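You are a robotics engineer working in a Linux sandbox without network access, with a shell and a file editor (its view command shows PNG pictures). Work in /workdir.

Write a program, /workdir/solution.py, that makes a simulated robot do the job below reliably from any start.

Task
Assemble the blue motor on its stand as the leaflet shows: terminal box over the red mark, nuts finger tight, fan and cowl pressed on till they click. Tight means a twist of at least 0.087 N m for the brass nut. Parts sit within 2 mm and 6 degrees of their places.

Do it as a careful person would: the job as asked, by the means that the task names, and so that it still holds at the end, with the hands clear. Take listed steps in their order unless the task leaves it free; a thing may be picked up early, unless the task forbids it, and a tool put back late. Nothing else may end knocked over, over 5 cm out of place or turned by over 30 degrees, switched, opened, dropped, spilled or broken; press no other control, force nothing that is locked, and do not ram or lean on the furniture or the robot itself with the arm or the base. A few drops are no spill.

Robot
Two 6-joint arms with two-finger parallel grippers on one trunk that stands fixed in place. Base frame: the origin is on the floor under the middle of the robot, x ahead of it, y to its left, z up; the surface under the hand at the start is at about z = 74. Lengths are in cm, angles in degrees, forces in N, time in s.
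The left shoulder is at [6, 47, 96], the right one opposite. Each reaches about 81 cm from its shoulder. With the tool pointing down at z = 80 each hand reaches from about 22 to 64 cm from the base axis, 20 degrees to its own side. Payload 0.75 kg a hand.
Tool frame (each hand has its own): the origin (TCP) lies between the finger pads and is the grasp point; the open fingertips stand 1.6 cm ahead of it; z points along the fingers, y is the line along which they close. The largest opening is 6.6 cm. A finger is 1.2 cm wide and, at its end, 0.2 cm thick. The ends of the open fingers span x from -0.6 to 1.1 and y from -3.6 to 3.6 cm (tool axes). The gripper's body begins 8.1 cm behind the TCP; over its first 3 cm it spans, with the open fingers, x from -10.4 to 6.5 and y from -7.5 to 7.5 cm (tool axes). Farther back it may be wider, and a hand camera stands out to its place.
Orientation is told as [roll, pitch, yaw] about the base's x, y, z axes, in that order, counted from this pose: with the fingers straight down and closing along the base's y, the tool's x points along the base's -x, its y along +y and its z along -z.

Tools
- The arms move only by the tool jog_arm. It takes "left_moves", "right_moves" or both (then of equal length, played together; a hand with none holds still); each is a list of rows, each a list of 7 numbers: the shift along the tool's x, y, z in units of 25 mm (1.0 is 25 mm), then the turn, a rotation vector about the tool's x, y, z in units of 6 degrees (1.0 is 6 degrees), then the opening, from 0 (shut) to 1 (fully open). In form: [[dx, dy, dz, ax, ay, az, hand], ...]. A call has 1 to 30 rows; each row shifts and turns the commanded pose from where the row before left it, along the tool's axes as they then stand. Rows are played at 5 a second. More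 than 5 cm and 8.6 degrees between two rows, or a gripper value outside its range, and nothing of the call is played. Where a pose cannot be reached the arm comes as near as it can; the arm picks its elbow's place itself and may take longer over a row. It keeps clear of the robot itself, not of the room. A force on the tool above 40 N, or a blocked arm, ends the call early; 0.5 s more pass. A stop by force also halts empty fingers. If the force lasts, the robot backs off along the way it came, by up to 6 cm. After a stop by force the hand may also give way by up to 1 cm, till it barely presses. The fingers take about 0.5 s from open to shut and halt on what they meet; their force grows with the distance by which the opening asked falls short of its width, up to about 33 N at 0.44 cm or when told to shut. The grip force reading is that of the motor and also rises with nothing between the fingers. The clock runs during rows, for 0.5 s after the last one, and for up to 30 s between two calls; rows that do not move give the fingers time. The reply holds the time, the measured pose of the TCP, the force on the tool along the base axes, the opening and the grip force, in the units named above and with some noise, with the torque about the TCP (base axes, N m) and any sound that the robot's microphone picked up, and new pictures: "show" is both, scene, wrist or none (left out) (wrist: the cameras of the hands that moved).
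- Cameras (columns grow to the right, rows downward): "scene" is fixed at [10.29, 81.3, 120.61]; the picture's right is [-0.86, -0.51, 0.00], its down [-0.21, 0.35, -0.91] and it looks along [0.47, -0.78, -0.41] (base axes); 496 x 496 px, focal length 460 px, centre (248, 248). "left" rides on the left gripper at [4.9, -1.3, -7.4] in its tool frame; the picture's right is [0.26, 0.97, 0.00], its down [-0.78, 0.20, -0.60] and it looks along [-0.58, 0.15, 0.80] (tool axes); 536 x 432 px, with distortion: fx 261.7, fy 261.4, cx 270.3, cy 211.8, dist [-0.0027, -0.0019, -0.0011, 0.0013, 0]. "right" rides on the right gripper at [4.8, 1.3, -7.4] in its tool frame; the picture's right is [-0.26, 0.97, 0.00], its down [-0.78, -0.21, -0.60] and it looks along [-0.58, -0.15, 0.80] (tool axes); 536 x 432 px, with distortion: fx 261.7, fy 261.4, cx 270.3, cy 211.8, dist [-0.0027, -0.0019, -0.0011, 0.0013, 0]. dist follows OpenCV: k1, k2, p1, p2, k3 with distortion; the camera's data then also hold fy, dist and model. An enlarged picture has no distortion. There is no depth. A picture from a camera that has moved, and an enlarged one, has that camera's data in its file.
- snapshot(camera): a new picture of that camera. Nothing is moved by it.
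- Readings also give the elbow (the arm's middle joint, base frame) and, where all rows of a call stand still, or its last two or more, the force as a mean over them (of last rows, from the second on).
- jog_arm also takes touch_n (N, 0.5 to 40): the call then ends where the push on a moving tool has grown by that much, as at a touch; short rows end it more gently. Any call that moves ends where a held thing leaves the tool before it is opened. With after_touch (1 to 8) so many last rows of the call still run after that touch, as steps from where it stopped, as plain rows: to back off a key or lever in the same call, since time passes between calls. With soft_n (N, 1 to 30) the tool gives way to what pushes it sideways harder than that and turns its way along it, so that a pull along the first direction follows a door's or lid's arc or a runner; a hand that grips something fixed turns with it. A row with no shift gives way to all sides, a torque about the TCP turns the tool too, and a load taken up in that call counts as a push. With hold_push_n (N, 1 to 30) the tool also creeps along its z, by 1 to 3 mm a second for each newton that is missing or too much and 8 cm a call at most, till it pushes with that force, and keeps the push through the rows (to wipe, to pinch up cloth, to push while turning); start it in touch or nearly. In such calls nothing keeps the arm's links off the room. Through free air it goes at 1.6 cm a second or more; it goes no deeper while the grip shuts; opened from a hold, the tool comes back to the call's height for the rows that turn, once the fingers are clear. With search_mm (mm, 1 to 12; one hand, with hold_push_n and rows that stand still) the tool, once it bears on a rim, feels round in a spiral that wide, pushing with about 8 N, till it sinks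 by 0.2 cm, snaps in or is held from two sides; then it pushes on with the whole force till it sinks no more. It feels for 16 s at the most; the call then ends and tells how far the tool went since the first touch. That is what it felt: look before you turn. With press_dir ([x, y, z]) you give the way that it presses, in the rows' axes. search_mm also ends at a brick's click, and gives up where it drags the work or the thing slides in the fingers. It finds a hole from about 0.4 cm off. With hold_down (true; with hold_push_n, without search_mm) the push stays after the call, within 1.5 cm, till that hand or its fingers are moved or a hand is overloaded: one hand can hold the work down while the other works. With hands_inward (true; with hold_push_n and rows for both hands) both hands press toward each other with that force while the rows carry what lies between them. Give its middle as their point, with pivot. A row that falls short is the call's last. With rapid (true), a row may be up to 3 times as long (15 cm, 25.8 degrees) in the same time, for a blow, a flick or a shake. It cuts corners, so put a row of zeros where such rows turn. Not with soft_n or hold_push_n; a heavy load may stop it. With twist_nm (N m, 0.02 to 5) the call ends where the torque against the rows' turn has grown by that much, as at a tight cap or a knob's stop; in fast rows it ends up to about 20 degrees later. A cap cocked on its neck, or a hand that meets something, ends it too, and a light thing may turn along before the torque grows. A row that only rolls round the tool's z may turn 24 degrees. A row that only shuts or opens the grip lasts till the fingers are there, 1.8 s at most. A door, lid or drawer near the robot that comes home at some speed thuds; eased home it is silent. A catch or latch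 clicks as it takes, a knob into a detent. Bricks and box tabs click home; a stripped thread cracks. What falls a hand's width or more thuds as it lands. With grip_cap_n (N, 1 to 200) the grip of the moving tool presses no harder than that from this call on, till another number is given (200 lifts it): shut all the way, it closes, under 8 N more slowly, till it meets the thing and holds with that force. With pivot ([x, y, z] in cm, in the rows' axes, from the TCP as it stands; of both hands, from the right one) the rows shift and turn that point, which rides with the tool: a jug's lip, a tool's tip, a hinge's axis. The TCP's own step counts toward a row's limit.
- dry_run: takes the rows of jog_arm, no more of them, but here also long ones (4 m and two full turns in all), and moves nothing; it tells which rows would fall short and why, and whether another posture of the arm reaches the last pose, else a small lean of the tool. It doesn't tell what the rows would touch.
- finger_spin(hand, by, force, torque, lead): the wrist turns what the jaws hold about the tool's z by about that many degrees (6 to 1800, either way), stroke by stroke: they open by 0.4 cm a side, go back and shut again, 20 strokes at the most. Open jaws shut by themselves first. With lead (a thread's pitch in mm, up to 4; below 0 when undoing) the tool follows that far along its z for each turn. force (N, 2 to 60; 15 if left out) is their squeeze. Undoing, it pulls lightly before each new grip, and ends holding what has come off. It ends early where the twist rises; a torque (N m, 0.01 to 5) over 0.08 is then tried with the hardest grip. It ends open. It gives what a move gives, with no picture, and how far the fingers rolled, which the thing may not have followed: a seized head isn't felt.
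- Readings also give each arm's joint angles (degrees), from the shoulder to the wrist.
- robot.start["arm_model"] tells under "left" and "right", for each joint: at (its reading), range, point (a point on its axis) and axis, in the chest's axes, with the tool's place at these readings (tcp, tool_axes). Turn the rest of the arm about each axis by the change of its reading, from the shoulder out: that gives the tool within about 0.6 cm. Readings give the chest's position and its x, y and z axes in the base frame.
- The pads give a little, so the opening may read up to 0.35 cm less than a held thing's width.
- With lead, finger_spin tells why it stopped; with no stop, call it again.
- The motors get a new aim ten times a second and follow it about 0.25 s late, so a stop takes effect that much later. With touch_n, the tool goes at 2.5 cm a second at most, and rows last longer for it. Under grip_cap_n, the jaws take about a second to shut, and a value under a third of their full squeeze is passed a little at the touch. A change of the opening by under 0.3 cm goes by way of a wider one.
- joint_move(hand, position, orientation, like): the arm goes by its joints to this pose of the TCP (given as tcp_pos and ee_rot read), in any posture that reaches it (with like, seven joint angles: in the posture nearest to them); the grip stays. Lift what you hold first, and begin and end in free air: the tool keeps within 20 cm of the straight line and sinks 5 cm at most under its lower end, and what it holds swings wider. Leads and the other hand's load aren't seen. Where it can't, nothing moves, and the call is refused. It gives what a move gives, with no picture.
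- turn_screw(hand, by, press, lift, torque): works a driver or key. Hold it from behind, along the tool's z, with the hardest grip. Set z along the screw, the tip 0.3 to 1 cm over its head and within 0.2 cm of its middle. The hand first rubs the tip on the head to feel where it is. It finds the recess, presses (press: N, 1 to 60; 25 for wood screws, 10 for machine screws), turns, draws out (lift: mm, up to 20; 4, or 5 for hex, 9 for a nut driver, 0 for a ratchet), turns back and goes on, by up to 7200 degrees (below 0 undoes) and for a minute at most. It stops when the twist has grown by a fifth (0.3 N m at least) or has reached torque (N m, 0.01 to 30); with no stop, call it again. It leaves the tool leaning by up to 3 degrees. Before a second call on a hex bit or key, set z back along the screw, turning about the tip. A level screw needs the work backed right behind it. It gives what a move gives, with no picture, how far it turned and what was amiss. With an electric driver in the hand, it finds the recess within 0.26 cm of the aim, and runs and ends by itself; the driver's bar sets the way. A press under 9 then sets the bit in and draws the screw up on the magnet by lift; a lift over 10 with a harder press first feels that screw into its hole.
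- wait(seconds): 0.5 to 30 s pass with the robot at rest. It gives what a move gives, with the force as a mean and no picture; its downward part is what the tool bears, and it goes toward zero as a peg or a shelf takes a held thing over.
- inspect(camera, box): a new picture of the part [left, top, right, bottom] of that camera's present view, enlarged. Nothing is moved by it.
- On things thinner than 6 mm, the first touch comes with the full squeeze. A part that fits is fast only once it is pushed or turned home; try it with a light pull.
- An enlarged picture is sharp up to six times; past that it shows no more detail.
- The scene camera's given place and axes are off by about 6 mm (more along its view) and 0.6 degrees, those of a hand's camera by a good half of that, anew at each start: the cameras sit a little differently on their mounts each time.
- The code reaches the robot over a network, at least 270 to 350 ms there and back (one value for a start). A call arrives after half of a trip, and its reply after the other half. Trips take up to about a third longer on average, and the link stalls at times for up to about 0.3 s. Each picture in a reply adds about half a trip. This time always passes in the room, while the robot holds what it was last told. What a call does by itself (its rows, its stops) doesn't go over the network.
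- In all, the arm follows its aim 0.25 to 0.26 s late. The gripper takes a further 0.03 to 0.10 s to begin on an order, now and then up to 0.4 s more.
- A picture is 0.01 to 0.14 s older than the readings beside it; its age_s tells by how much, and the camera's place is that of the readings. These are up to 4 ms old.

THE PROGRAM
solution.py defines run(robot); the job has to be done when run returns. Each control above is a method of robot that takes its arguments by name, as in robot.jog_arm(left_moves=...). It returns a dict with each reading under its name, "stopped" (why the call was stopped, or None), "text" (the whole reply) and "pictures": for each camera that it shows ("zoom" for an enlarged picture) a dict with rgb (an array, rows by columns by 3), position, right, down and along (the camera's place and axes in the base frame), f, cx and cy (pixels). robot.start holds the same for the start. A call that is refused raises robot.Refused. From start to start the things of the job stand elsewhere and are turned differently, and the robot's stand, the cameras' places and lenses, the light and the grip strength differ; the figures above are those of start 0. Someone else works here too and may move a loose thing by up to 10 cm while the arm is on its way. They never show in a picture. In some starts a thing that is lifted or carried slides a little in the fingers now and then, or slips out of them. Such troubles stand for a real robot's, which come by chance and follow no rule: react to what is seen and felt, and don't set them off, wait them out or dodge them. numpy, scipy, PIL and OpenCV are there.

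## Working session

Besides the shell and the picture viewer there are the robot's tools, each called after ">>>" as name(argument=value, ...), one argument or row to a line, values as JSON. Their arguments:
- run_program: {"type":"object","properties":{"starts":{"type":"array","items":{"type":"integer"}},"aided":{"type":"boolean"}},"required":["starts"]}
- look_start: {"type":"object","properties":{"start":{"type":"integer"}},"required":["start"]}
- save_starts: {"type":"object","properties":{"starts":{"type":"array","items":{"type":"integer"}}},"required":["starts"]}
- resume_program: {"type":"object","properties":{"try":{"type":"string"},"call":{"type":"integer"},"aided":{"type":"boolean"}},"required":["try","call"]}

Start 0 reads:
clock: 0.0
left_tcp_pos: [35.87, 28.19, 103.5]
left_ee_rot: [0.5, 0.6, -0.1]
left_force: [-0.1, 0.3, -0.1]
left_wrist_torque: [0.03, 0.07, 0.01]
left_finger_gap: 6.59
left_finger_force: 0.0
left_joint angles: [32.3, -0.5, 0.0, 95.4, -0.1, 86.0, 32.1]
left_elbow: [10.79, 44.01, 125.99]
right_tcp_pos: [35.12, -3.14, 101.49]
right_ee_rot: [-0.8, 0.5, 0.2]
right_force: [0.3, 0.8, 0.1]
right_wrist_torque: [-0.01, 0.03, 0.02]
right_finger_gap: 6.59
right_finger_force: 0.0
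right_joint angles: [56.4, 39.3, 0.0, 39.2, 0.0, 102.5, 56.2]
right_elbow: [19.0, -27.3, 115.49]
chest position: [0.01, -0.0, 96.0]
chest axes: [[1.0, -0.0002, 0.0], [0.0002, 1.0, 0.0], [0.0, 0.0, 1.0]]
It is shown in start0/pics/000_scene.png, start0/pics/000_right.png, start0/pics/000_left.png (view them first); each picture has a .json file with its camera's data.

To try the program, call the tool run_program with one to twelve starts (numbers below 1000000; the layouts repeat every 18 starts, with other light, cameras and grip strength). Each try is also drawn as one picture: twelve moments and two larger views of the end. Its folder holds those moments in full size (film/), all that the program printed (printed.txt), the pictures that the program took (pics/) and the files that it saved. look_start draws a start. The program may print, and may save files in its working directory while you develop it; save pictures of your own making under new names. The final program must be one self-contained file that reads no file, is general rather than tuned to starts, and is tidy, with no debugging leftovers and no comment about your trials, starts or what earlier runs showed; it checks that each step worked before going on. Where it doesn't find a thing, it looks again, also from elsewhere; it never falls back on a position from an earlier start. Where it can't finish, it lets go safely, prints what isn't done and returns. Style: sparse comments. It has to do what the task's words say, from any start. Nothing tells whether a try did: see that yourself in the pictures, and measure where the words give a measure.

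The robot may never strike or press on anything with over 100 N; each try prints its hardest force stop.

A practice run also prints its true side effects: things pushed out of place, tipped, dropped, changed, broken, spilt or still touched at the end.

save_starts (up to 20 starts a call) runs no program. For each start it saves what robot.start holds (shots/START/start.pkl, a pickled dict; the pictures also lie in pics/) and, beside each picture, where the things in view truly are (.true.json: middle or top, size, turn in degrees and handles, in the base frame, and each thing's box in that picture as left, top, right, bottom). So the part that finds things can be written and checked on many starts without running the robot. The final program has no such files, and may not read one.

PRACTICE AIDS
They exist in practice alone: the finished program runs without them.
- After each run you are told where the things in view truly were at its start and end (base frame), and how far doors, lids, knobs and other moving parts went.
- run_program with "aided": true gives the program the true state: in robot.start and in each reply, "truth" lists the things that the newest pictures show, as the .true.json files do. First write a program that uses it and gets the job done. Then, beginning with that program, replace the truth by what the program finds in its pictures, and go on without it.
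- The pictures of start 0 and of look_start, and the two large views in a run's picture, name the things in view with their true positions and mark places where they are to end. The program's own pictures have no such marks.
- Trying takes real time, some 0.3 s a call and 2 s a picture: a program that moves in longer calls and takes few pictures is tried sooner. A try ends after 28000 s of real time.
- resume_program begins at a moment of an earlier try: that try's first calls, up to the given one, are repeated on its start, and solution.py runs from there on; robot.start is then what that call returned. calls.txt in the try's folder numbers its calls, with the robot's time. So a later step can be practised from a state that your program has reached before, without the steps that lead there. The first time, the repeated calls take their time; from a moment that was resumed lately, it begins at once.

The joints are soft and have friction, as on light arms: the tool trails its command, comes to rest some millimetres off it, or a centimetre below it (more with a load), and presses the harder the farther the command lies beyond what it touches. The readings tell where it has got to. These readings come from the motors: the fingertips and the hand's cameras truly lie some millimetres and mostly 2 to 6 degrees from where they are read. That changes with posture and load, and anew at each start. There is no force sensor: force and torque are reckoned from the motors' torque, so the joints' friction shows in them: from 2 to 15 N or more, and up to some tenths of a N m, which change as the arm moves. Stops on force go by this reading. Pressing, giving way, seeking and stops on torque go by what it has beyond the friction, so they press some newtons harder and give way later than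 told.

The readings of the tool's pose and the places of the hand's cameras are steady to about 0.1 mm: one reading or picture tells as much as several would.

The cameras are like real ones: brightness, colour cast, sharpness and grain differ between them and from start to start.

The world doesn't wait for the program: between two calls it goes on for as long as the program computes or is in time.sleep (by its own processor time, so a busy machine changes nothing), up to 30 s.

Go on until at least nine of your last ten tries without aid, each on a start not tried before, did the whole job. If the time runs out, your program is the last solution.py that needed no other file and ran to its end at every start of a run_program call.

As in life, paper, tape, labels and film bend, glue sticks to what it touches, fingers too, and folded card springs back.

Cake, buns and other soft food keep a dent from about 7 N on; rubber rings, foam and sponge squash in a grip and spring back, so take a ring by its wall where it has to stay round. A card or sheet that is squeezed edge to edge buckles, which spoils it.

```bash
cd /workdir; ls -laR . | head -50; cat start0/pics/*.json; nproc; free -g; python3 -c "import cv2, scipy, numpy; print(cv2.__version__, scipy.__version__, numpy.__version__)"
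```

```text
.:
total 16
drwxr-xr-x  4 agent agent 4096 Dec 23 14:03 .
drwxr-xr-x 22 root  root  4096 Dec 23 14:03 ..
drwxr-xr-x  2 agent agent 4096 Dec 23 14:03 pics
drwxr-xr-x  3 agent agent 4096 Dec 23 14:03 start0

./pics:
total 8
drwxr-xr-x 2 agent agent 4096 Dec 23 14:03 .
drwxr-xr-x 4 agent agent 4096 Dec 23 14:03 ..

./start0:
total 12
drwxr-xr-x 3 agent agent 4096 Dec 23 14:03 .
drwxr-xr-x 4 agent agent 4096 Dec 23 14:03 ..
drwxr-xr-x 2 agent agent 4096 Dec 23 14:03 pics

./start0/pics:
total 1080
drwxr-xr-x 2 agent agent   4096 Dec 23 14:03 .
drwxr-xr-x 3 agent agent   4096 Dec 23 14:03 ..
-rw-r--r-- 1 agent agent    272 Jan  1  1970 000_left.json
-rw-r--r-- 1 agent agent 328293 Jan  1  1970 000_left.png
-rw-r--r-- 1 agent agent    276 Jan  1  1970 000_right.json
-rw-r--r-- 1 agent agent 322548 Jan  1  1970 000_right.png
-rw-r--r-- 1 agent agent    196 Jan  1  1970 000_scene.json
-rw-r--r-- 1 agent agent 426579 Jan  1  1970 000_scene.png
{"position": [31.1, 26.9, 110.96], "right": [-0.2538, 0.9672, 0.0123], "down": [0.7832, 0.198, 0.5895], "along": [0.5678, 0.1593, -0.8076], "f": 261.7, "cx": 270.3, "cy": 211.8, "fy": 261.4, "dist": [-0.0027, -0.0019, -0.0011, 0.0013, 0], "model": "radial", "age_s": 0.08}{"position": [30.27, -1.71, 108.81], "right": [0.2525, 0.9675, -0.0155], "down": [0.7821, -0.1946, 0.592], "along": [0.5697, -0.1616, -0.8058], "f": 261.7, "cx": 270.3, "cy": 211.8, "fy": 261.4, "dist": [-0.0027, -0.0019, -0.0011, 0.0013, 0], "model": "radial", "age_s": 0.09}{"position": [10.29, 81.3, 120.61], "right": [-0.8575, -0.5145, 0.0], "down": [-0.2091, 0.3485, -0.9137], "along": [0.4701, -0.7835, -0.4064], "f": 459.7, "cx": 248.0, "cy": 248.0, "age_s": 0.103}2
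               total        used        free      shared  buff/cache   available
Mem:               3           0           3           0           0           3
Swap:              0           0           0
4.12.0 1.16.1 2.3.5
```

View /workdir/start0/pics/000_scene.png

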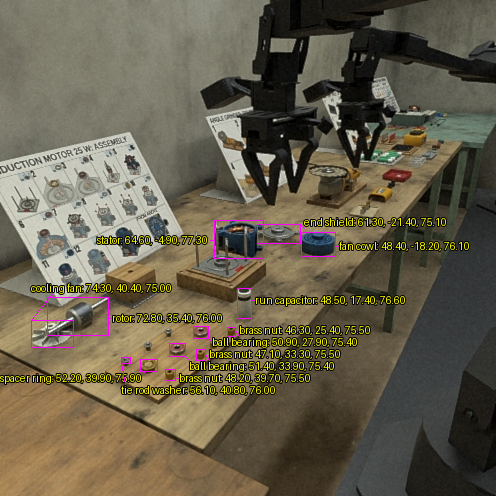

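View /workdir/start0/pics/000_right.png

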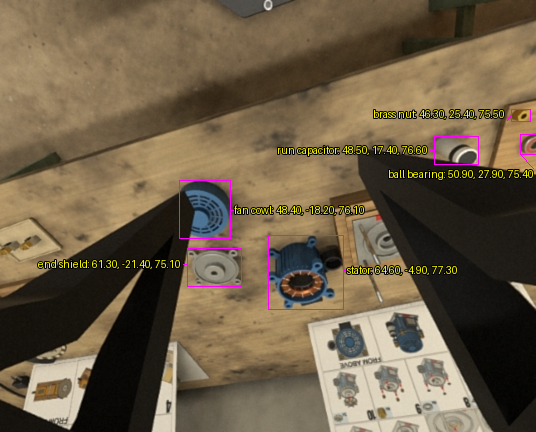

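View /workdir/start0/pics/000_left.png

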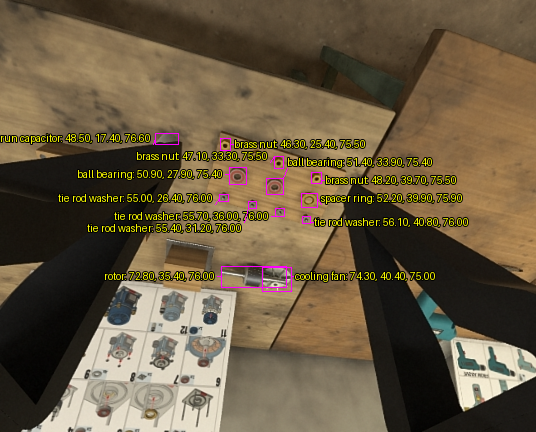

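>>> save_starts(
  starts=[0,1,2,3,4,5,6,7,8,9,10,11,12,13,14,15,16,17],
)

```text
shots/0: start.pkl, pics/000_scene.true.json, pics/000_right.true.json, pics/000_left.true.json
shots/1: start.pkl, pics/000_scene.true.json, pics/000_right.true.json, pics/000_left.true.json
shots/2: start.pkl, pics/000_scene.true.json, pics/000_right.true.json, pics/000_left.true.json
shots/3: start.pkl, pics/000_scene.true.json, pics/000_right.true.json, pics/000_left.true.json
shots/4: start.pkl, pics/000_scene.true.json, pics/000_right.true.json, pics/000_left.true.json
shots/5: start.pkl, pics/000_scene.true.json, pics/000_right.true.json, pics/000_left.true.json
shots/6: start.pkl, pics/000_scene.true.json, pics/000_right.true.json, pics/000_left.true.json
shots/7: start.pkl, pics/000_scene.true.json, pics/000_right.true.json, pics/000_left.true.json
shots/8: start.pkl, pics/000_scene.true.json, pics/000_right.true.json, pics/000_left.true.json
shots/9: start.pkl, pics/000_scene.true.json, pics/000_right.true.json, pics/000_left.true.json
shots/10: start.pkl, pics/000_scene.true.json, pics/000_right.true.json, pics/000_left.true.json
shots/11: start.pkl, pics/000_scene.true.json, pics/000_right.true.json, pics/000_left.true.json
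shots/12: start.pkl, pics/000_scene.true.json, pics/000_right.true.json, pics/000_left.true.json
shots/13: start.pkl, pics/000_scene.true.json, pics/000_right.true.json, pics/000_left.true.json
shots/14: start.pkl, pics/000_scene.true.json, pics/000_right.true.json, pics/000_left.true.json
shots/15: start.pkl, pics/000_scene.true.json, pics/000_right.true.json, pics/000_left.true.json
shots/16: start.pkl, pics/000_scene.true.json, pics/000_right.true.json, pics/000_left.true.json
shots/17: start.pkl, pics/000_scene.true.json, pics/000_right.true.json, pics/000_left.true.json
```

>>> look_start(
  start=0,
)

```text
clock: 0.0
left_tcp_pos: [35.87, 28.19, 103.5]
left_ee_rot: [0.5, 0.6, -0.1]
left_force: [-0.1, 0.3, -0.1]
left_wrist_torque: [0.03, 0.07, 0.01]
left_finger_gap: 6.59
left_finger_force: 0.0
left_joint angles: [32.3, -0.5, 0.0, 95.4, -0.1, 86.0, 32.1]
left_elbow: [10.79, 44.01, 125.99]
right_tcp_pos: [35.12, -3.14, 101.49]
right_ee_rot: [-0.8, 0.5, 0.2]
right_force: [0.3, 0.8, 0.1]
right_wrist_torque: [-0.01, 0.03, 0.02]
right_finger_gap: 6.59
right_finger_force: 0.0
right_joint angles: [56.4, 39.3, 0.0, 39.2, 0.0, 102.5, 56.2]
right_elbow: [19.0, -27.3, 115.49]
chest position: [0.01, -0.0, 96.0]
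chest axes: [[1.0, -0.0002, 0.0], [0.0002, 1.0, 0.0], [0.0, 0.0, 1.0]]
pictures: runs/002_start0/pics/000_scene.png, runs/002_start0/pics/000_right.png, runs/002_start0/pics/000_left.png
```

```bash
cd /workdir; ls shots/0 shots/0/pics; cat shots/0/pics/000_scene.true.json; echo; cat shots/0/pics/000_left.true.json; echo; cat shots/0/pics/000_right.true.json; python3 -c "
import pickle
d=pickle.load(open('shots/0/start.pkl','rb'))
for k,v in d.items():
    if k=='pictures':
        for c,p in v.items(): print(c,{a:(b if a!='rgb' else b.shape) for a,b in p.items()})
    else: print(k,v)
"
```

```text
shots/0:
pics
start.pkl

shots/0/pics:
000_left.json
000_left.png
000_left.true.json
000_right.json
000_right.png
000_right.true.json
000_scene.json
000_scene.png
000_scene.true.json
{"time_s": 0.0, "things": [{"name": "rotor", "centre": [72.8, 35.4, 76.0], "size": [4.0, 4.0, 13.5], "yaw": 0.0, "tilt": 90, "foot_top_z": [73.3, 78.7], "box": [47, 297, 108, 335]}, {"name": "spacer ring", "centre": [52.2, 39.9, 75.9], "size": [2.5, 2.5, 0.4], "yaw": -94.0, "tilt": 0, "foot_top_z": [75.7, 76.1], "box": [140, 359, 157, 371]}, {"name": "ball bearing", "centre": [51.4, 33.9, 75.4], "size": [2.6, 2.6, 0.8], "yaw": -94.0, "tilt": 0, "foot_top_z": [75.0, 75.8], "box": [169, 343, 185, 356]}, {"name": "ball bearing", "centre": [50.9, 27.9, 75.4], "size": [2.6, 2.6, 0.8], "yaw": -94.0, "tilt": 0, "foot_top_z": [75.0, 75.8], "box": [193, 326, 208, 338]}, {"name": "stator", "centre": [64.6, -4.9, 77.3], "size": [11.8, 10.6, 6.6], "yaw": 96.0, "tilt": 0, "foot_top_z": [74.0, 80.6], "box": [214, 220, 263, 258]}, {"name": "end shield", "centre": [61.3, -21.4, 75.1], "size": [8.9, 8.9, 2.1], "yaw": -104.0, "tilt": 0, "foot_top_z": [74.0, 76.1], "box": [257, 224, 300, 243]}, {"name": "run capacitor",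 "centre": [48.5, 17.4, 76.6], "size": [2.5, 2.5, 5.2], "yaw": 70.0, "tilt": 0, "foot_top_z": [74.0, 79.2], "box": [237, 288, 251, 318]}, {"name": "tie rod washer", "centre": [56.1, 40.8, 76.0], "size": [1.4, 1.4, 0.2], "yaw": -94.0, "tilt": 0, "foot_top_z": [75.9, 76.1], "box": [121, 357, 130, 363]}, {"name": "tie rod washer", "centre": [55.7, 36.0, 76.0], "size": [1.4, 1.4, 0.2], "yaw": -94.0, "tilt": 0, "foot_top_z": [75.9, 76.1]}, {"name": "tie rod washer", "centre": [55.4, 31.2, 76.0], "size": [1.4, 1.4, 0.2], "yaw": -94.0, "tilt": 0, "foot_top_z": [75.9, 76.1]}, {"name": "tie rod washer", "centre": [55.0, 26.4, 76.0], "size": [1.4, 1.4, 0.2], "yaw": -94.0, "tilt": 0, "foot_top_z": [75.9, 76.1]}, {"name": "cooling fan", "centre": [74.3, 40.4, 75.0], "size": [6.8, 6.8, 2.1], "yaw": -65.0, "tilt": 0, "foot_top_z": [74.0, 76.1], "box": [31, 320, 73, 347]}, {"name": "fan cowl", "centre": [48.4, -18.2, 76.1], "size": [8.4, 8.4, 4.1], "yaw": -112.0, "tilt": 0, "foot_top_z": [74.0, 78.1], "box": [301, 232, 335, 256]}, {"name": "brass nut", "centre": [48.2, 39.7, 75.5], "size": [1.2, 1.4, 1.1], "yaw": -107.0, "tilt": 0, "foot_top_z": [75.0, 76.1], "box": [165, 369, 175, 380]}, {"name": "brass nut", "centre": [46.3, 25.4, 75.5], "size": [1.2, 1.4, 1.1], "yaw": 108.0, "tilt": 0, "foot_top_z": [75.0, 76.1], "box": [227, 327, 235, 336]}, {"name": "brass nut", "centre": [47.1, 33.3, 75.5], "size": [1.2, 1.4, 1.1], "yaw": 111.0, "tilt": 0, "foot_top_z": [75.0, 76.1], "box": [196, 349, 205, 360]}]}
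{"time_s": 0.0, "things": [{"name": "rotor", "centre": [72.8, 35.4, 76.0], "size": [4.0, 4.0, 13.5], "yaw": 0.0, "tilt": 90, "foot_top_z": [73.3, 78.7], "box": [221, 266, 286, 287]}, {"name": "spacer ring", "centre": [52.2, 39.9, 75.9], "size": [2.5, 2.5, 0.4], "yaw": -94.0, "tilt": 0, "foot_top_z": [75.7, 76.1], "box": [301, 193, 317, 207]}, {"name": "ball bearing", "centre": [51.4, 33.9, 75.4], "size": [2.6, 2.6, 0.8], "yaw": -94.0, "tilt": 0, "foot_top_z": [75.0, 75.8], "box": [266, 178, 283, 194]}, {"name": "ball bearing", "centre": [50.9, 27.9, 75.4], "size": [2.6, 2.6, 0.8], "yaw": -94.0, "tilt": 0, "foot_top_z": [75.0, 75.8], "box": [229, 167, 246, 184]}, {"name": "stator", "centre": [64.6, -4.9, 77.3], "size": [11.8, 10.6, 6.6], "yaw": 96.0, "tilt": 0, "foot_top_z": [74.0, 80.6]}, {"name": "end shield", "centre": [61.3, -21.4, 75.1], "size": [8.9, 8.9, 2.1], "yaw": -104.0, "tilt": 0, "foot_top_z": [74.0, 76.1]}, {"name": "run capacitor", "centre": [48.5, 17.4, 76.6], "size": [2.5, 2.5, 5.2], "yaw": 70.0, "tilt": 0, "foot_top_z": [74.0, 79.2], "box": [155, 133, 178, 144]}, {"name": "tie rod washer", "centre": [56.1, 40.8, 76.0], "size": [1.4, 1.4, 0.2], "yaw": -94.0, "tilt": 0, "foot_top_z": [75.9, 76.1], "box": [302, 216, 310, 223]}, {"name": "tie rod washer", "centre": [55.7, 36.0, 76.0], "size": [1.4, 1.4, 0.2], "yaw": -94.0, "tilt": 0, "foot_top_z": [75.9, 76.1], "box": [275, 208, 284, 216]}, {"name": "tie rod washer", "centre": [55.4, 31.2, 76.0], "size": [1.4, 1.4, 0.2], "yaw": -94.0, "tilt": 0, "foot_top_z": [75.9, 76.1], "box": [248, 201, 256, 208]}, {"name": "tie rod washer", "centre": [55.0, 26.4, 76.0], "size": [1.4, 1.4, 0.2], "yaw": -94.0, "tilt": 0, "foot_top_z": [75.9, 76.1], "box": [219, 194, 228, 201]}, {"name": "cooling fan", "centre": [74.3, 40.4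, 75.0], "size": [6.8, 6.8, 2.1], "yaw": -65.0, "tilt": 0, "foot_top_z": [74.0, 76.1], "box": [262, 267, 291, 291]}, {"name": "fan cowl", "centre": [48.4, -18.2, 76.1], "size": [8.4, 8.4, 4.1], "yaw": -112.0, "tilt": 0, "foot_top_z": [74.0, 78.1]}, {"name": "brass nut", "centre": [48.2, 39.7, 75.5], "size": [1.2, 1.4, 1.1], "yaw": -107.0, "tilt": 0, "foot_top_z": [75.0, 76.1], "box": [311, 172, 321, 183]}, {"name": "brass nut", "centre": [46.3, 25.4, 75.5], "size": [1.2, 1.4, 1.1], "yaw": 108.0, "tilt": 0, "foot_top_z": [75.0, 76.1], "box": [220, 138, 230, 150]}, {"name": "brass nut", "centre": [47.1, 33.3, 75.5], "size": [1.2, 1.4, 1.1], "yaw": 111.0, "tilt": 0, "foot_top_z": [75.0, 76.1], "box": [274, 156, 283, 168]}]}
{"time_s": 0.0, "things": [{"name": "rotor", "centre": [72.8, 35.4, 76.0], "size": [4.0, 4.0, 13.5], "yaw": 0.0, "tilt": 90, "foot_top_z": [73.3, 78.7]}, {"name": "spacer ring", "centre": [52.2, 39.9, 75.9], "size": [2.5, 2.5, 0.4], "yaw": -94.0, "tilt": 0, "foot_top_z": [75.7, 76.1]}, {"name": "ball bearing", "centre": [51.4, 33.9, 75.4], "size": [2.6, 2.6, 0.8], "yaw": -94.0, "tilt": 0, "foot_top_z": [75.0, 75.8]}, {"name": "ball bearing", "centre": [50.9, 27.9, 75.4], "size": [2.6, 2.6, 0.8], "yaw": -94.0, "tilt": 0, "foot_top_z": [75.0, 75.8], "box": [520, 134, 547, 154]}, {"name": "stator", "centre": [64.6, -4.9, 77.3], "size": [11.8, 10.6, 6.6], "yaw": 96.0, "tilt": 0, "foot_top_z": [74.0, 80.6], "box": [268, 235, 343, 309]}, {"name": "end shield", "centre": [61.3, -21.4, 75.1], "size": [8.9, 8.9, 2.1], "yaw": -104.0, "tilt": 0, "foot_top_z": [74.0, 76.1], "box": [187, 248, 241, 286]}, {"name": "run capacitor", "centre": [48.5, 17.4, 76.6], "size": [2.5, 2.5, 5.2], "yaw": 70.0, "tilt": 0, "foot_top_z": [74.0, 79.2], "box": [434, 136, 478, 164]}, {"name":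 "tie rod washer", "centre": [56.1, 40.8, 76.0], "size": [1.4, 1.4, 0.2], "yaw": -94.0, "tilt": 0, "foot_top_z": [75.9, 76.1]}, {"name": "tie rod washer", "centre": [55.7, 36.0, 76.0], "size": [1.4, 1.4, 0.2], "yaw": -94.0, "tilt": 0, "foot_top_z": [75.9, 76.1]}, {"name": "tie rod washer", "centre": [55.4, 31.2, 76.0], "size": [1.4, 1.4, 0.2], "yaw": -94.0, "tilt": 0, "foot_top_z": [75.9, 76.1]}, {"name": "tie rod washer", "centre": [55.0, 26.4, 76.0], "size": [1.4, 1.4, 0.2], "yaw": -94.0, "tilt": 0, "foot_top_z": [75.9, 76.1]}, {"name": "cooling fan", "centre": [74.3, 40.4, 75.0], "size": [6.8, 6.8, 2.1], "yaw": -65.0, "tilt": 0, "foot_top_z": [74.0, 76.1]}, {"name": "fan cowl", "centre": [48.4, -18.2, 76.1], "size": [8.4, 8.4, 4.1], "yaw": -112.0, "tilt": 0, "foot_top_z": [74.0, 78.1], "box": [179, 180, 230, 238]}, {"name": "brass nut", "centre": [48.2, 39.7, 75.5], "size": [1.2, 1.4, 1.1], "yaw": -107.0, "tilt": 0, "foot_top_z": [75.0, 76.1]}, {"name": "brass nut", "centre": [46.3, 25.4, 75.5], "size": [1.2, 1.4, 1.1], "yaw": 108.0, "tilt": 0, "foot_top_z": [75.0, 76.1], "box": [511, 109, 530, 121]}, {"name": "brass nut", "centre": [47.1, 33.3, 75.5], "size": [1.2, 1.4, 1.1], "yaw": 111.0, "tilt": 0, "foot_top_z": [75.0, 76.1]}]}stopped None
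text clock: 0.0
left_tcp_pos: [35.87, 28.19, 103.5]
left_ee_rot: [0.5, 0.6, -0.1]
left_force: [-0.1, 0.3, -0.1]
left_wrist_torque: [0.03, 0.07, 0.01]
left_finger_gap: 6.59
left_finger_force: 0.0
left_joint angles: [32.3, -0.5, 0.0, 95.4, -0.1, 86.0, 32.1]
left_elbow: [10.79, 44.01, 125.99]
right_tcp_pos: [35.12, -3.14, 101.49]
right_ee_rot: [-0.8, 0.5, 0.2]
right_force: [0.3, 0.8, 0.1]
right_wrist_torque: [-0.01, 0.03, 0.02]
right_finger_gap: 6.59
right_finger_force: 0.0
right_joint angles: [56.4, 39.3, 0.0, 39.2, 0.0, 102.5, 56.2]
right_elbow: [19.0, -27.3, 115.49]
chest position: [0.01, -0.0, 96.0]
chest axes: [[1.0, -0.0002, 0.0], [0.0002, 1.0, 0.0], [0.0, 0.0, 1.0]]
clock 0.0
left_tcp_pos [35.87, 28.19, 103.5]
left_ee_rot [0.5, 0.6, -0.1]
left_force [-0.1, 0.3, -0.1]
left_wrist_torque [0.03, 0.07, 0.01]
left_finger_gap 6.59
left_finger_force 0.0
left_joint angles [32.3, -0.5, 0.0, 95.4, -0.1, 86.0, 32.1]
left_elbow [10.79, 44.01, 125.99]
right_tcp_pos [35.12, -3.14, 101.49]
right_ee_rot [-0.8, 0.5, 0.2]
right_force [0.3, 0.8, 0.1]
right_wrist_torque [-0.01, 0.03, 0.02]
right_finger_gap 6.59
right_finger_force 0.0
right_joint angles [56.4, 39.3, 0.0, 39.2, 0.0, 102.5, 56.2]
right_elbow [19.0, -27.3, 115.49]
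chest position [0.01, -0.0, 96.0]
chest axes [[1.0, -0.0002, 0.0], [0.0002, 1.0, 0.0], [0.0, 0.0, 1.0]]
scene {'position': array([ 10.29,  81.3 , 120.61]), 'right': array([-0.8575, -0.5145,  0.    ]), 'down': array([-0.2091,  0.3485, -0.9137]), 'along': array([ 0.4701, -0.7835, -0.4064]), 'f': 459.7, 'cx': 248.0, 'cy': 248.0, 'age_s': 0.103, 'rgb': (496, 496, 3)}
right {'position': array([ 30.27,  -1.71, 108.81]), 'right': array([ 0.2525,  0.9675, -0.0155]), 'down': array([ 0.7821, -0.1946,  0.592 ]), 'along': array([ 0.5697, -0.1616, -0.8058]), 'f': 261.7, 'cx': 270.3, 'cy': 211.8, 'fy': 261.4, 'dist': array([-0.0027, -0.0019, -0.0011,  0.0013,  0.    ]), 'model': 'radial', 'age_s': 0.09, 'rgb': (432, 536, 3)}
left {'position': array([ 31.1 ,  26.9 , 110.96]), 'right': array([-0.2538,  0.9672,  0.0123]), 'down': array([0.7832, 0.198 , 0.5895]), 'along': array([ 0.5678,  0.1593, -0.8076]), 'f': 261.7, 'cx': 270.3, 'cy': 211.8, 'fy': 261.4, 'dist': array([-0.0027, -0.0019, -0.0011,  0.0013,  0.    ]), 'model': 'radial', 'age_s': 0.08, 'rgb': (432, 536, 3)}
arm_model {'left': {'at': [32.25, -0.47, 0.0, 95.38, -0.08, 85.95, 32.09], 'range': [[-175.0, 175.0], [-104.0, 70.0], [0.0, 0.0], [2.0, 178.0], [-175.0, 175.0], [-105.0, 126.0], [-175.0, 175.0]], 'point': [[6.0, 47.0, -4.8], [6.0, 47.0, 0.0], [6.0, 47.0, 0.0], [10.83, 43.95, 30.05], [27.68, 33.32, 28.34], [36.11, 28.0, 27.48], [35.98, 28.1, 17.01]], 'axis': [[0.0, 0.0, -1.0], [0.5336, 0.8457, 0.0], [0.0, 0.0, 0.0], [0.5336, 0.8457, 0.0], [-0.8426, 0.5317, 0.0856], [0.5337, 0.8456, 0.0014], [0.012, -0.0092, 0.9999]], 'slides': [False, False, False, False, False, False, False], 'tcp': [35.88, 28.19, 7.51], 'tool_axes': [[-0.9999, 0.0022, 0.0112], [0.0023, 1.0, 0.0092], [-0.0112, 0.0092, -0.9999]]}, 'right': {'at': [56.42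, 39.28, 0.0, 39.21, 0.02, 102.51, 56.16], 'range': [[-175.0, 175.0], [-104.0, 70.0], [0.0, 0.0], [2.0, 178.0], [-175.0, 175.0], [-105.0, 126.0], [-175.0, 175.0]], 'point': [[6.0, -47.0, -4.81], [6.0, -47.0, 0.0], [6.0, -47.0, 0.0], [19.05, -27.34, 19.45], [29.89, -11.01, 23.44], [35.31, -2.85, 25.44], [35.21, -2.99, 14.97]], 'axis': [[0.0, 0.0, 1.0], [-0.8331, 0.5531, 0.0], [0.0, 0.0, 0.0], [-0.8331, 0.5531, 0.0], [0.542, 0.8164, 0.1996], [-0.8332, 0.553, 0.0003], [-0.0098, -0.0142, -0.9999]], 'slides': [False, False, False, False, False, False, False], 'tcp': [35.12, -3.13, 5.47], 'tool_axes': [[-1.0, -0.0038, 0.0091], [-0.0039, 0.9999, -0.0142], [-0.009, -0.0142, -0.9999]]}}
```

```bash
cd /workdir; python3 -c "
import json,pickle
for s in range(18):
    d=pickle.load(open(f'shots/{s}/start.pkl','rb'))
    print('---',s,d['left_tcp_pos'],d['right_tcp_pos'],d['chest position'],d['pictures']['scene']['position'],d['pictures']['scene']['along'],d['pictures']['scene']['f'],d['pictures']['left']['f'],d['pictures']['left']['rgb'].shape,d['pictures']['scene']['rgb'].shape)
    seen={}
    for c in ['scene','left','right']:
        for t in json.load(open(f'shots/{s}/pics/000_{c}.true.json'))['things']:
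            seen[(t['name'],tuple(t['centre']))]=t
    for t in seen.values():
        print('  ',t['name'],t['centre'],t['size'],t['yaw'],t['tilt'],t['foot_top_z'], {k:v for k,v in t.items() if k not in ('name','centre','size','yaw','tilt','foot_top_z','box')} or '')
" > truth_all.txt; head -75 truth_all.txt; grep -- --- truth_all.txt
python3 -c "
from PIL import Image
ims=[Image.open(f'/workdir/shots/{s}/pics/000_scene.png').resize((496,496)) for s in range(18)]
W=Image.new('RGB',(496*3,496*3))
for i in range(9): W.paste(ims[i],(496*(i%3),496*(i//3)))
W.save('/tmp/a.png')
for i in range(9): W.paste(ims[i+9],(496*(i%3),496*(i//3)))
W.save('/tmp/b.png')
"
```

```text
--- 0 [35.87, 28.19, 103.5] [35.12, -3.14, 101.49] [0.01, -0.0, 96.0] [ 10.29  81.3  120.61] [ 0.4701 -0.7835 -0.4064] 459.7 261.7 (432, 536, 3) (496, 496, 3)
   rotor [72.8, 35.4, 76.0] [4.0, 4.0, 13.5] 0.0 90 [73.3, 78.7] 
   spacer ring [52.2, 39.9, 75.9] [2.5, 2.5, 0.4] -94.0 0 [75.7, 76.1] 
   ball bearing [51.4, 33.9, 75.4] [2.6, 2.6, 0.8] -94.0 0 [75.0, 75.8] 
   ball bearing [50.9, 27.9, 75.4] [2.6, 2.6, 0.8] -94.0 0 [75.0, 75.8] 
   stator [64.6, -4.9, 77.3] [11.8, 10.6, 6.6] 96.0 0 [74.0, 80.6] 
   end shield [61.3, -21.4, 75.1] [8.9, 8.9, 2.1] -104.0 0 [74.0, 76.1] 
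   run capacitor [48.5, 17.4, 76.6] [2.5, 2.5, 5.2] 70.0 0 [74.0, 79.2] 
   tie rod washer [56.1, 40.8, 76.0] [1.4, 1.4, 0.2] -94.0 0 [75.9, 76.1] 
   tie rod washer [55.7, 36.0, 76.0] [1.4, 1.4, 0.2] -94.0 0 [75.9, 76.1] 
   tie rod washer [55.4, 31.2, 76.0] [1.4, 1.4, 0.2] -94.0 0 [75.9, 76.1] 
   tie rod washer [55.0, 26.4, 76.0] [1.4, 1.4, 0.2] -94.0 0 [75.9, 76.1] 
   cooling fan [74.3, 40.4, 75.0] [6.8, 6.8, 2.1] -65.0 0 [74.0, 76.1] 
   fan cowl [48.4, -18.2, 76.1] [8.4, 8.4, 4.1] -112.0 0 [74.0, 78.1] 
   brass nut [48.2, 39.7, 75.5] [1.2, 1.4, 1.1] -107.0 0 [75.0, 76.1] 
   brass nut [46.3, 25.4, 75.5] [1.2, 1.4, 1.1] 108.0 0 [75.0, 76.1] 
   brass nut [47.1, 33.3, 75.5] [1.2, 1.4, 1.1] 111.0 0 [75.0, 76.1] 
--- 1 [44.37, 35.72, 100.77] [35.04, -3.39, 98.45] [0.0, 0.01, 96.01] [  5.49  87.99 109.19] [ 0.4487 -0.861  -0.2395] 591.7 261.7 (432, 536, 3) (496, 496, 3)
   rotor [56.7, 37.6, 76.0] [4.0, 4.0, 13.5] -174.0 90 [73.3, 78.7] 
   spacer ring [32.7, 34.1, 75.9] [2.5, 2.5, 0.4] -88.0 0 [75.7, 76.1] 
   ball bearing [32.6, 28.1, 75.4] [2.6, 2.6, 0.8] -88.0 0 [75.0, 75.8] 
   ball bearing [32.8, 22.1, 75.4] [2.6, 2.6, 0.8] -88.0 0 [75.0, 75.8] 
   stator [56.3, -22.5, 77.3] [11.8, 10.6, 6.6] -91.0 0 [74.0, 80.6] 
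   end shield [40.0, -12.8, 75.1] [8.9, 8.9, 2.1] 5.0 0 [74.0, 76.1] 
   run capacitor [32.2, 2.2, 76.6] [2.5, 2.5, 5.2] 110.0 0 [74.0, 79.2] 
   tie rod washer [36.5, 35.5, 76.0] [1.4, 1.4, 0.2] -88.0 0 [75.9, 76.1] 
   tie rod washer [36.7, 30.7, 76.0] [1.4, 1.4, 0.2] -88.0 0 [75.9, 76.1] 
   tie rod washer [36.9, 25.9, 76.0] [1.4, 1.4, 0.2] -88.0 0 [75.9, 76.1] 
   tie rod washer [37.1, 21.1, 76.0] [1.4, 1.4, 0.2] -88.0 0 [75.9, 76.1] 
   cooling fan [45.2, 35.8, 75.0] [6.8, 6.8, 2.1] -70.0 0 [74.0, 76.1] 
   fan cowl [35.9, -28.2, 76.1] [8.4, 8.4, 4.1] -7.0 0 [74.0, 78.1] 
   brass nut [28.5, 34.2, 75.5] [1.2, 1.4, 1.1] 42.0 0 [75.0, 76.1] 
   brass nut [28.7, 30.4, 75.5] [1.2, 1.4, 1.1] -71.0 0 [75.0, 76.1] 
   brass nut [28.9, 25.6, 75.5] [1.2, 1.4, 1.1] -54.0 0 [75.0, 76.1] 
--- 2 [36.21, 27.02, 105.77] [35.26, 0.11, 98.44] [-0.0, 0.01, 95.99] [ -4.31  77.01 130.35] [ 0.5588 -0.6473 -0.5184] 630.8 261.7 (432, 536, 3) (496, 496, 3)
   rotor [61.2, 18.2, 80.7] [4.0, 4.0, 13.5] 150.0 0 [74.0, 87.5] 
   spacer ring [38.6, 44.7, 75.9] [2.5, 2.5, 0.4] -94.0 0 [75.7, 76.1] 
   ball bearing [37.9, 38.7, 75.4] [2.6, 2.6, 0.8] -94.0 0 [75.0, 75.8] 
   ball bearing [37.5, 32.7, 75.4] [2.6, 2.6, 0.8] -94.0 0 [75.0, 75.8] 
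   stator [52.6, -5.6, 77.3] [11.8, 10.6, 6.6] -154.0 0 [74.0, 80.6] 
   end shield [34.8, 6.3, 75.1] [8.9, 8.9, 2.1] 174.0 0 [74.0, 76.1] 
   run capacitor [32.6, -9.1, 76.6] [2.5, 2.5, 5.2] 153.0 0 [74.0, 79.2] 
   tie rod washer [42.5, 45.7, 76.0] [1.4, 1.4, 0.2] -94.0 0 [75.9, 76.1] 
   tie rod washer [42.2, 40.9, 76.0] [1.4, 1.4, 0.2] -94.0 0 [75.9, 76.1] 
   tie rod washer [41.9, 36.1, 76.0] [1.4, 1.4, 0.2] -94.0 0 [75.9, 76.1] 
   tie rod washer [41.6, 31.3, 76.0] [1.4, 1.4, 0.2] -94.0 0 [75.9, 76.1] 
   cooling fan [54.5, 41.7, 75.0] [6.8, 6.8, 2.1] -59.0 0 [74.0, 76.1] 
   fan cowl [56.1, -22.9, 76.1] [8.4, 8.4, 4.1] -41.0 0 [74.0, 78.1] 
   brass nut [34.5, 46.2, 75.5] [1.2, 1.4, 1.1] -94.0 0 [75.0, 76.1] 
   brass nut [34.2, 41.4, 75.5] [1.2, 1.4, 1.1] -77.0 0 [75.0, 76.1] 
   brass nut [33.9, 36.6, 75.5] [1.2, 1.4, 1.1] -60.0 0 [75.0, 76.1] 
--- 3 [31.47, 16.1, 104.98] [34.16, -8.51, 98.55] [-0.01, 0.01, 95.99] [  3.49  73.58 114.11] [ 0.4836 -0.8035 -0.3472] 663.1 261.7 (432, 536, 3) (496, 496, 3)
   rotor [48.0, 6.9, 80.7] [4.0, 4.0, 13.5] -170.0 0 [74.0, 87.5] 
   spacer ring [36.7, 29.0, 75.9] [2.5, 2.5, 0.4] -101.0 0 [75.7, 76.1] 
   ball bearing [35.2, 23.2, 75.4] [2.6, 2.6, 0.8] -101.0 0 [75.0, 75.8] 
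   ball bearing [34.0, 17.3, 75.4] [2.6, 2.6, 0.8] -101.0 0 [75.0, 75.8] 
   stator [51.8, -25.9, 77.3] [11.8, 10.6, 6.6] -133.0 0 [74.0, 80.6] 
   end shield [36.1, -19.9, 75.1] [8.9, 8.9, 2.1] -99.0 0 [74.0, 76.1] 
   run capacitor [31.4, -4.7, 76.6] [2.5, 2.5, 5.2] 168.0 0 [74.0, 79.2] 
   tie rod washer [40.7, 29.5, 76.0] [1.4, 1.4, 0.2] -101.0 0 [75.9, 76.1] 
   tie rod washer [39.7, 24.8, 76.0] [1.4, 1.4, 0.2] -101.0 0 [75.9, 76.1] 
   tie rod washer [38.8, 20.1, 76.0] [1.4, 1.4, 0.2] -101.0 0 [75.9, 76.1] 
   tie rod washer [37.9, 15.3, 76.0] [1.4, 1.4, 0.2] -101.0 0 [75.9, 76.1] 
   cooling fan [49.5, 26.7, 75.0] [6.8, 6.8, 2.1] -112.0 0 [74.0, 76.1] 
   fan cowl [36.1, -32.8, 76.1] [8.4, 8.4, 4.1] -168.0 0 [74.0, 78.1] 
   brass nut [32.8, 31.0, 75.5] [1.2, 1.4, 1.1] -101.0 0 [75.0, 76.1] 
   brass nut [31.9, 26.3, 75.5] [1.2, 1.4, 1.1] -84.0 0 [75.0, 76.1] 
   brass nut [33.7, 14.0, 75.5] [1.2, 1.4, 1.1] -91.0 0 [75.0, 76.1] 
--- 4 [33.94, 31.44, 111.67] [28.75, -2.31, 104.73] [-0.01, -0.01, 96.02] [ 24.27  96.91 114.45] [ 0.1224 -0.939  -0.3215] 547.9 261.7 (432, 536, 3) (496, 496, 3)
   rotor [45.7, 30.3, 80.7] [4.0, 4.0, 13.5] -137.0 0 [74.0, 87.5] 
   spacer ring [32.2, 43.7, 75.9] [2.5, 2.5, 0.4] -78.0 0 [75.7, 76.1] 
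   ball bearing [33.0, 37.7, 75.4] [2.6, 2.6, 0.8] -78.0 0 [75.0, 75.8] 
   ball bearing [34.2, 31.8, 75.4] [2.6, 2.6, 0.8] -78.0 0 [75.0, 75.8] 
   stator [45.7, -6.6, 77.3] [11.8, 10.6, 6.6] 56.0 0 [74.0, 80.6] 
   end shield [28.5, 10.2, 75.1] [8.9, 8.9, 2.1] -34.0 0 [74.0, 76.1] 
--- 0 [35.87, 28.19, 103.5] [35.12, -3.14, 101.49] [0.01, -0.0, 96.0] [ 10.29  81.3  120.61] [ 0.4701 -0.7835 -0.4064] 459.7 261.7 (432, 536, 3) (496, 496, 3)
--- 1 [44.37, 35.72, 100.77] [35.04, -3.39, 98.45] [0.0, 0.01, 96.01] [  5.49  87.99 109.19] [ 0.4487 -0.861  -0.2395] 591.7 261.7 (432, 536, 3) (496, 496, 3)
--- 2 [36.21, 27.02, 105.77] [35.26, 0.11, 98.44] [-0.0, 0.01, 95.99] [ -4.31  77.01 130.35] [ 0.5588 -0.6473 -0.5184] 630.8 261.7 (432, 536, 3) (496, 496, 3)
--- 3 [31.47, 16.1, 104.98] [34.16, -8.51, 98.55] [-0.01, 0.01, 95.99] [  3.49  73.58 114.11] [ 0.4836 -0.8035 -0.3472] 663.1 261.7 (432, 536, 3) (496, 496, 3)
--- 4 [33.94, 31.44, 111.67] [28.75, -2.31, 104.73] [-0.01, -0.01, 96.02] [ 24.27  96.91 114.45] [ 0.1224 -0.939  -0.3215] 547.9 261.7 (432, 536, 3) (496, 496, 3)
--- 5 [35.43, 22.22, 105.98] [34.26, -7.89, 98.52] [-0.0, 0.01, 96.0] [  4.25  84.73 122.17] [ 0.4626 -0.792  -0.3985] 519.1 261.7 (432, 536, 3) (496, 496, 3)
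--- 6 [38.9, 45.55, 110.17] [35.24, -0.4, 98.42] [0.01, 0.0, 95.99] [ 27.72 101.39 111.86] [ 0.1968 -0.9333 -0.3004] 507.9 261.7 (432, 536, 3) (496, 496, 3)
--- 7 [31.78, 27.21, 108.93] [28.83, -1.02, 104.23] [-0.0, -0.0, 96.0] [  5.78  82.37 113.46] [ 0.4172 -0.854  -0.3109] 516.3 261.7 (432, 536, 3) (496, 496, 3)
--- 8 [35.99, 35.9, 110.36] [35.2, -0.61, 98.37] [-0.0, -0.0, 96.0] [  8.13  85.55 113.72] [ 0.3599 -0.8767 -0.3192] 507.3 261.7 (432, 536, 3) (496, 496, 3)
--- 9 [42.54, 35.49, 104.19] [33.99, -9.16, 98.55] [0.01, 0.01, 95.99] [ 14.19 -78.44 115.93] [ 0.325   0.8899 -0.32  ] 499.0 261.7 (432, 536, 3) (496, 496, 3)
--- 10 [33.78, 10.11, 101.63] [32.25, -14.35, 104.14] [-0.01, 0.02, 96.0] [ 19.48  73.08 115.7 ] [ 0.1997 -0.9073 -0.3701] 551.5 261.7 (432, 536, 3) (496, 496, 3)
--- 11 [32.25, 35.15, 107.46] [35.2, -1.99, 98.43] [0.0, 0.0, 96.02] [  3.69  90.96 109.12] [ 0.5092 -0.819  -0.2643] 570.6 261.7 (432, 536, 3) (496, 496, 3)
--- 12 [30.33, 18.27, 110.43] [28.27, -5.56, 104.07] [-0.02, -0.01, 95.99] [ 22.13  83.73 122.44] [ 0.2404 -0.8692 -0.432 ] 511.9 261.7 (432, 536, 3) (496, 496, 3)
--- 13 [31.33, 32.35, 102.21] [28.78, 1.63, 98.44] [0.01, 0.0, 95.99] [  5.28  88.1  117.01] [ 0.4783 -0.8044 -0.3524] 454.6 261.7 (432, 536, 3) (496, 496, 3)
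--- 14 [31.9, 15.29, 101.35] [39.85, -21.9, 101.31] [0.01, -0.0, 96.0] [ 16.95  69.44 127.19] [ 0.2461 -0.8424 -0.4793] 507.4 261.7 (432, 536, 3) (496, 496, 3)
--- 15 [36.46, 32.46, 104.53] [35.06, -3.22, 98.49] [0.01, 0.0, 96.02] [  1.34  74.13 127.74] [ 0.5031 -0.7167 -0.4828] 586.0 261.7 (432, 536, 3) (496, 496, 3)
--- 16 [42.51, 36.9, 103.4] [35.12, -3.02, 98.45] [-0.01, -0.0, 96.01] [ 48.64  92.41 113.14] [-0.0457 -0.9455 -0.3225] 479.5 261.7 (432, 536, 3) (496, 496, 3)
--- 17 [33.56, 36.86, 109.26] [28.76, 1.06, 104.13] [0.01, 0.02, 96.0] [ 32.07  95.74 111.85] [ 0.1306 -0.9445 -0.3016] 469.8 261.7 (432, 536, 3) (496, 496, 3)
```

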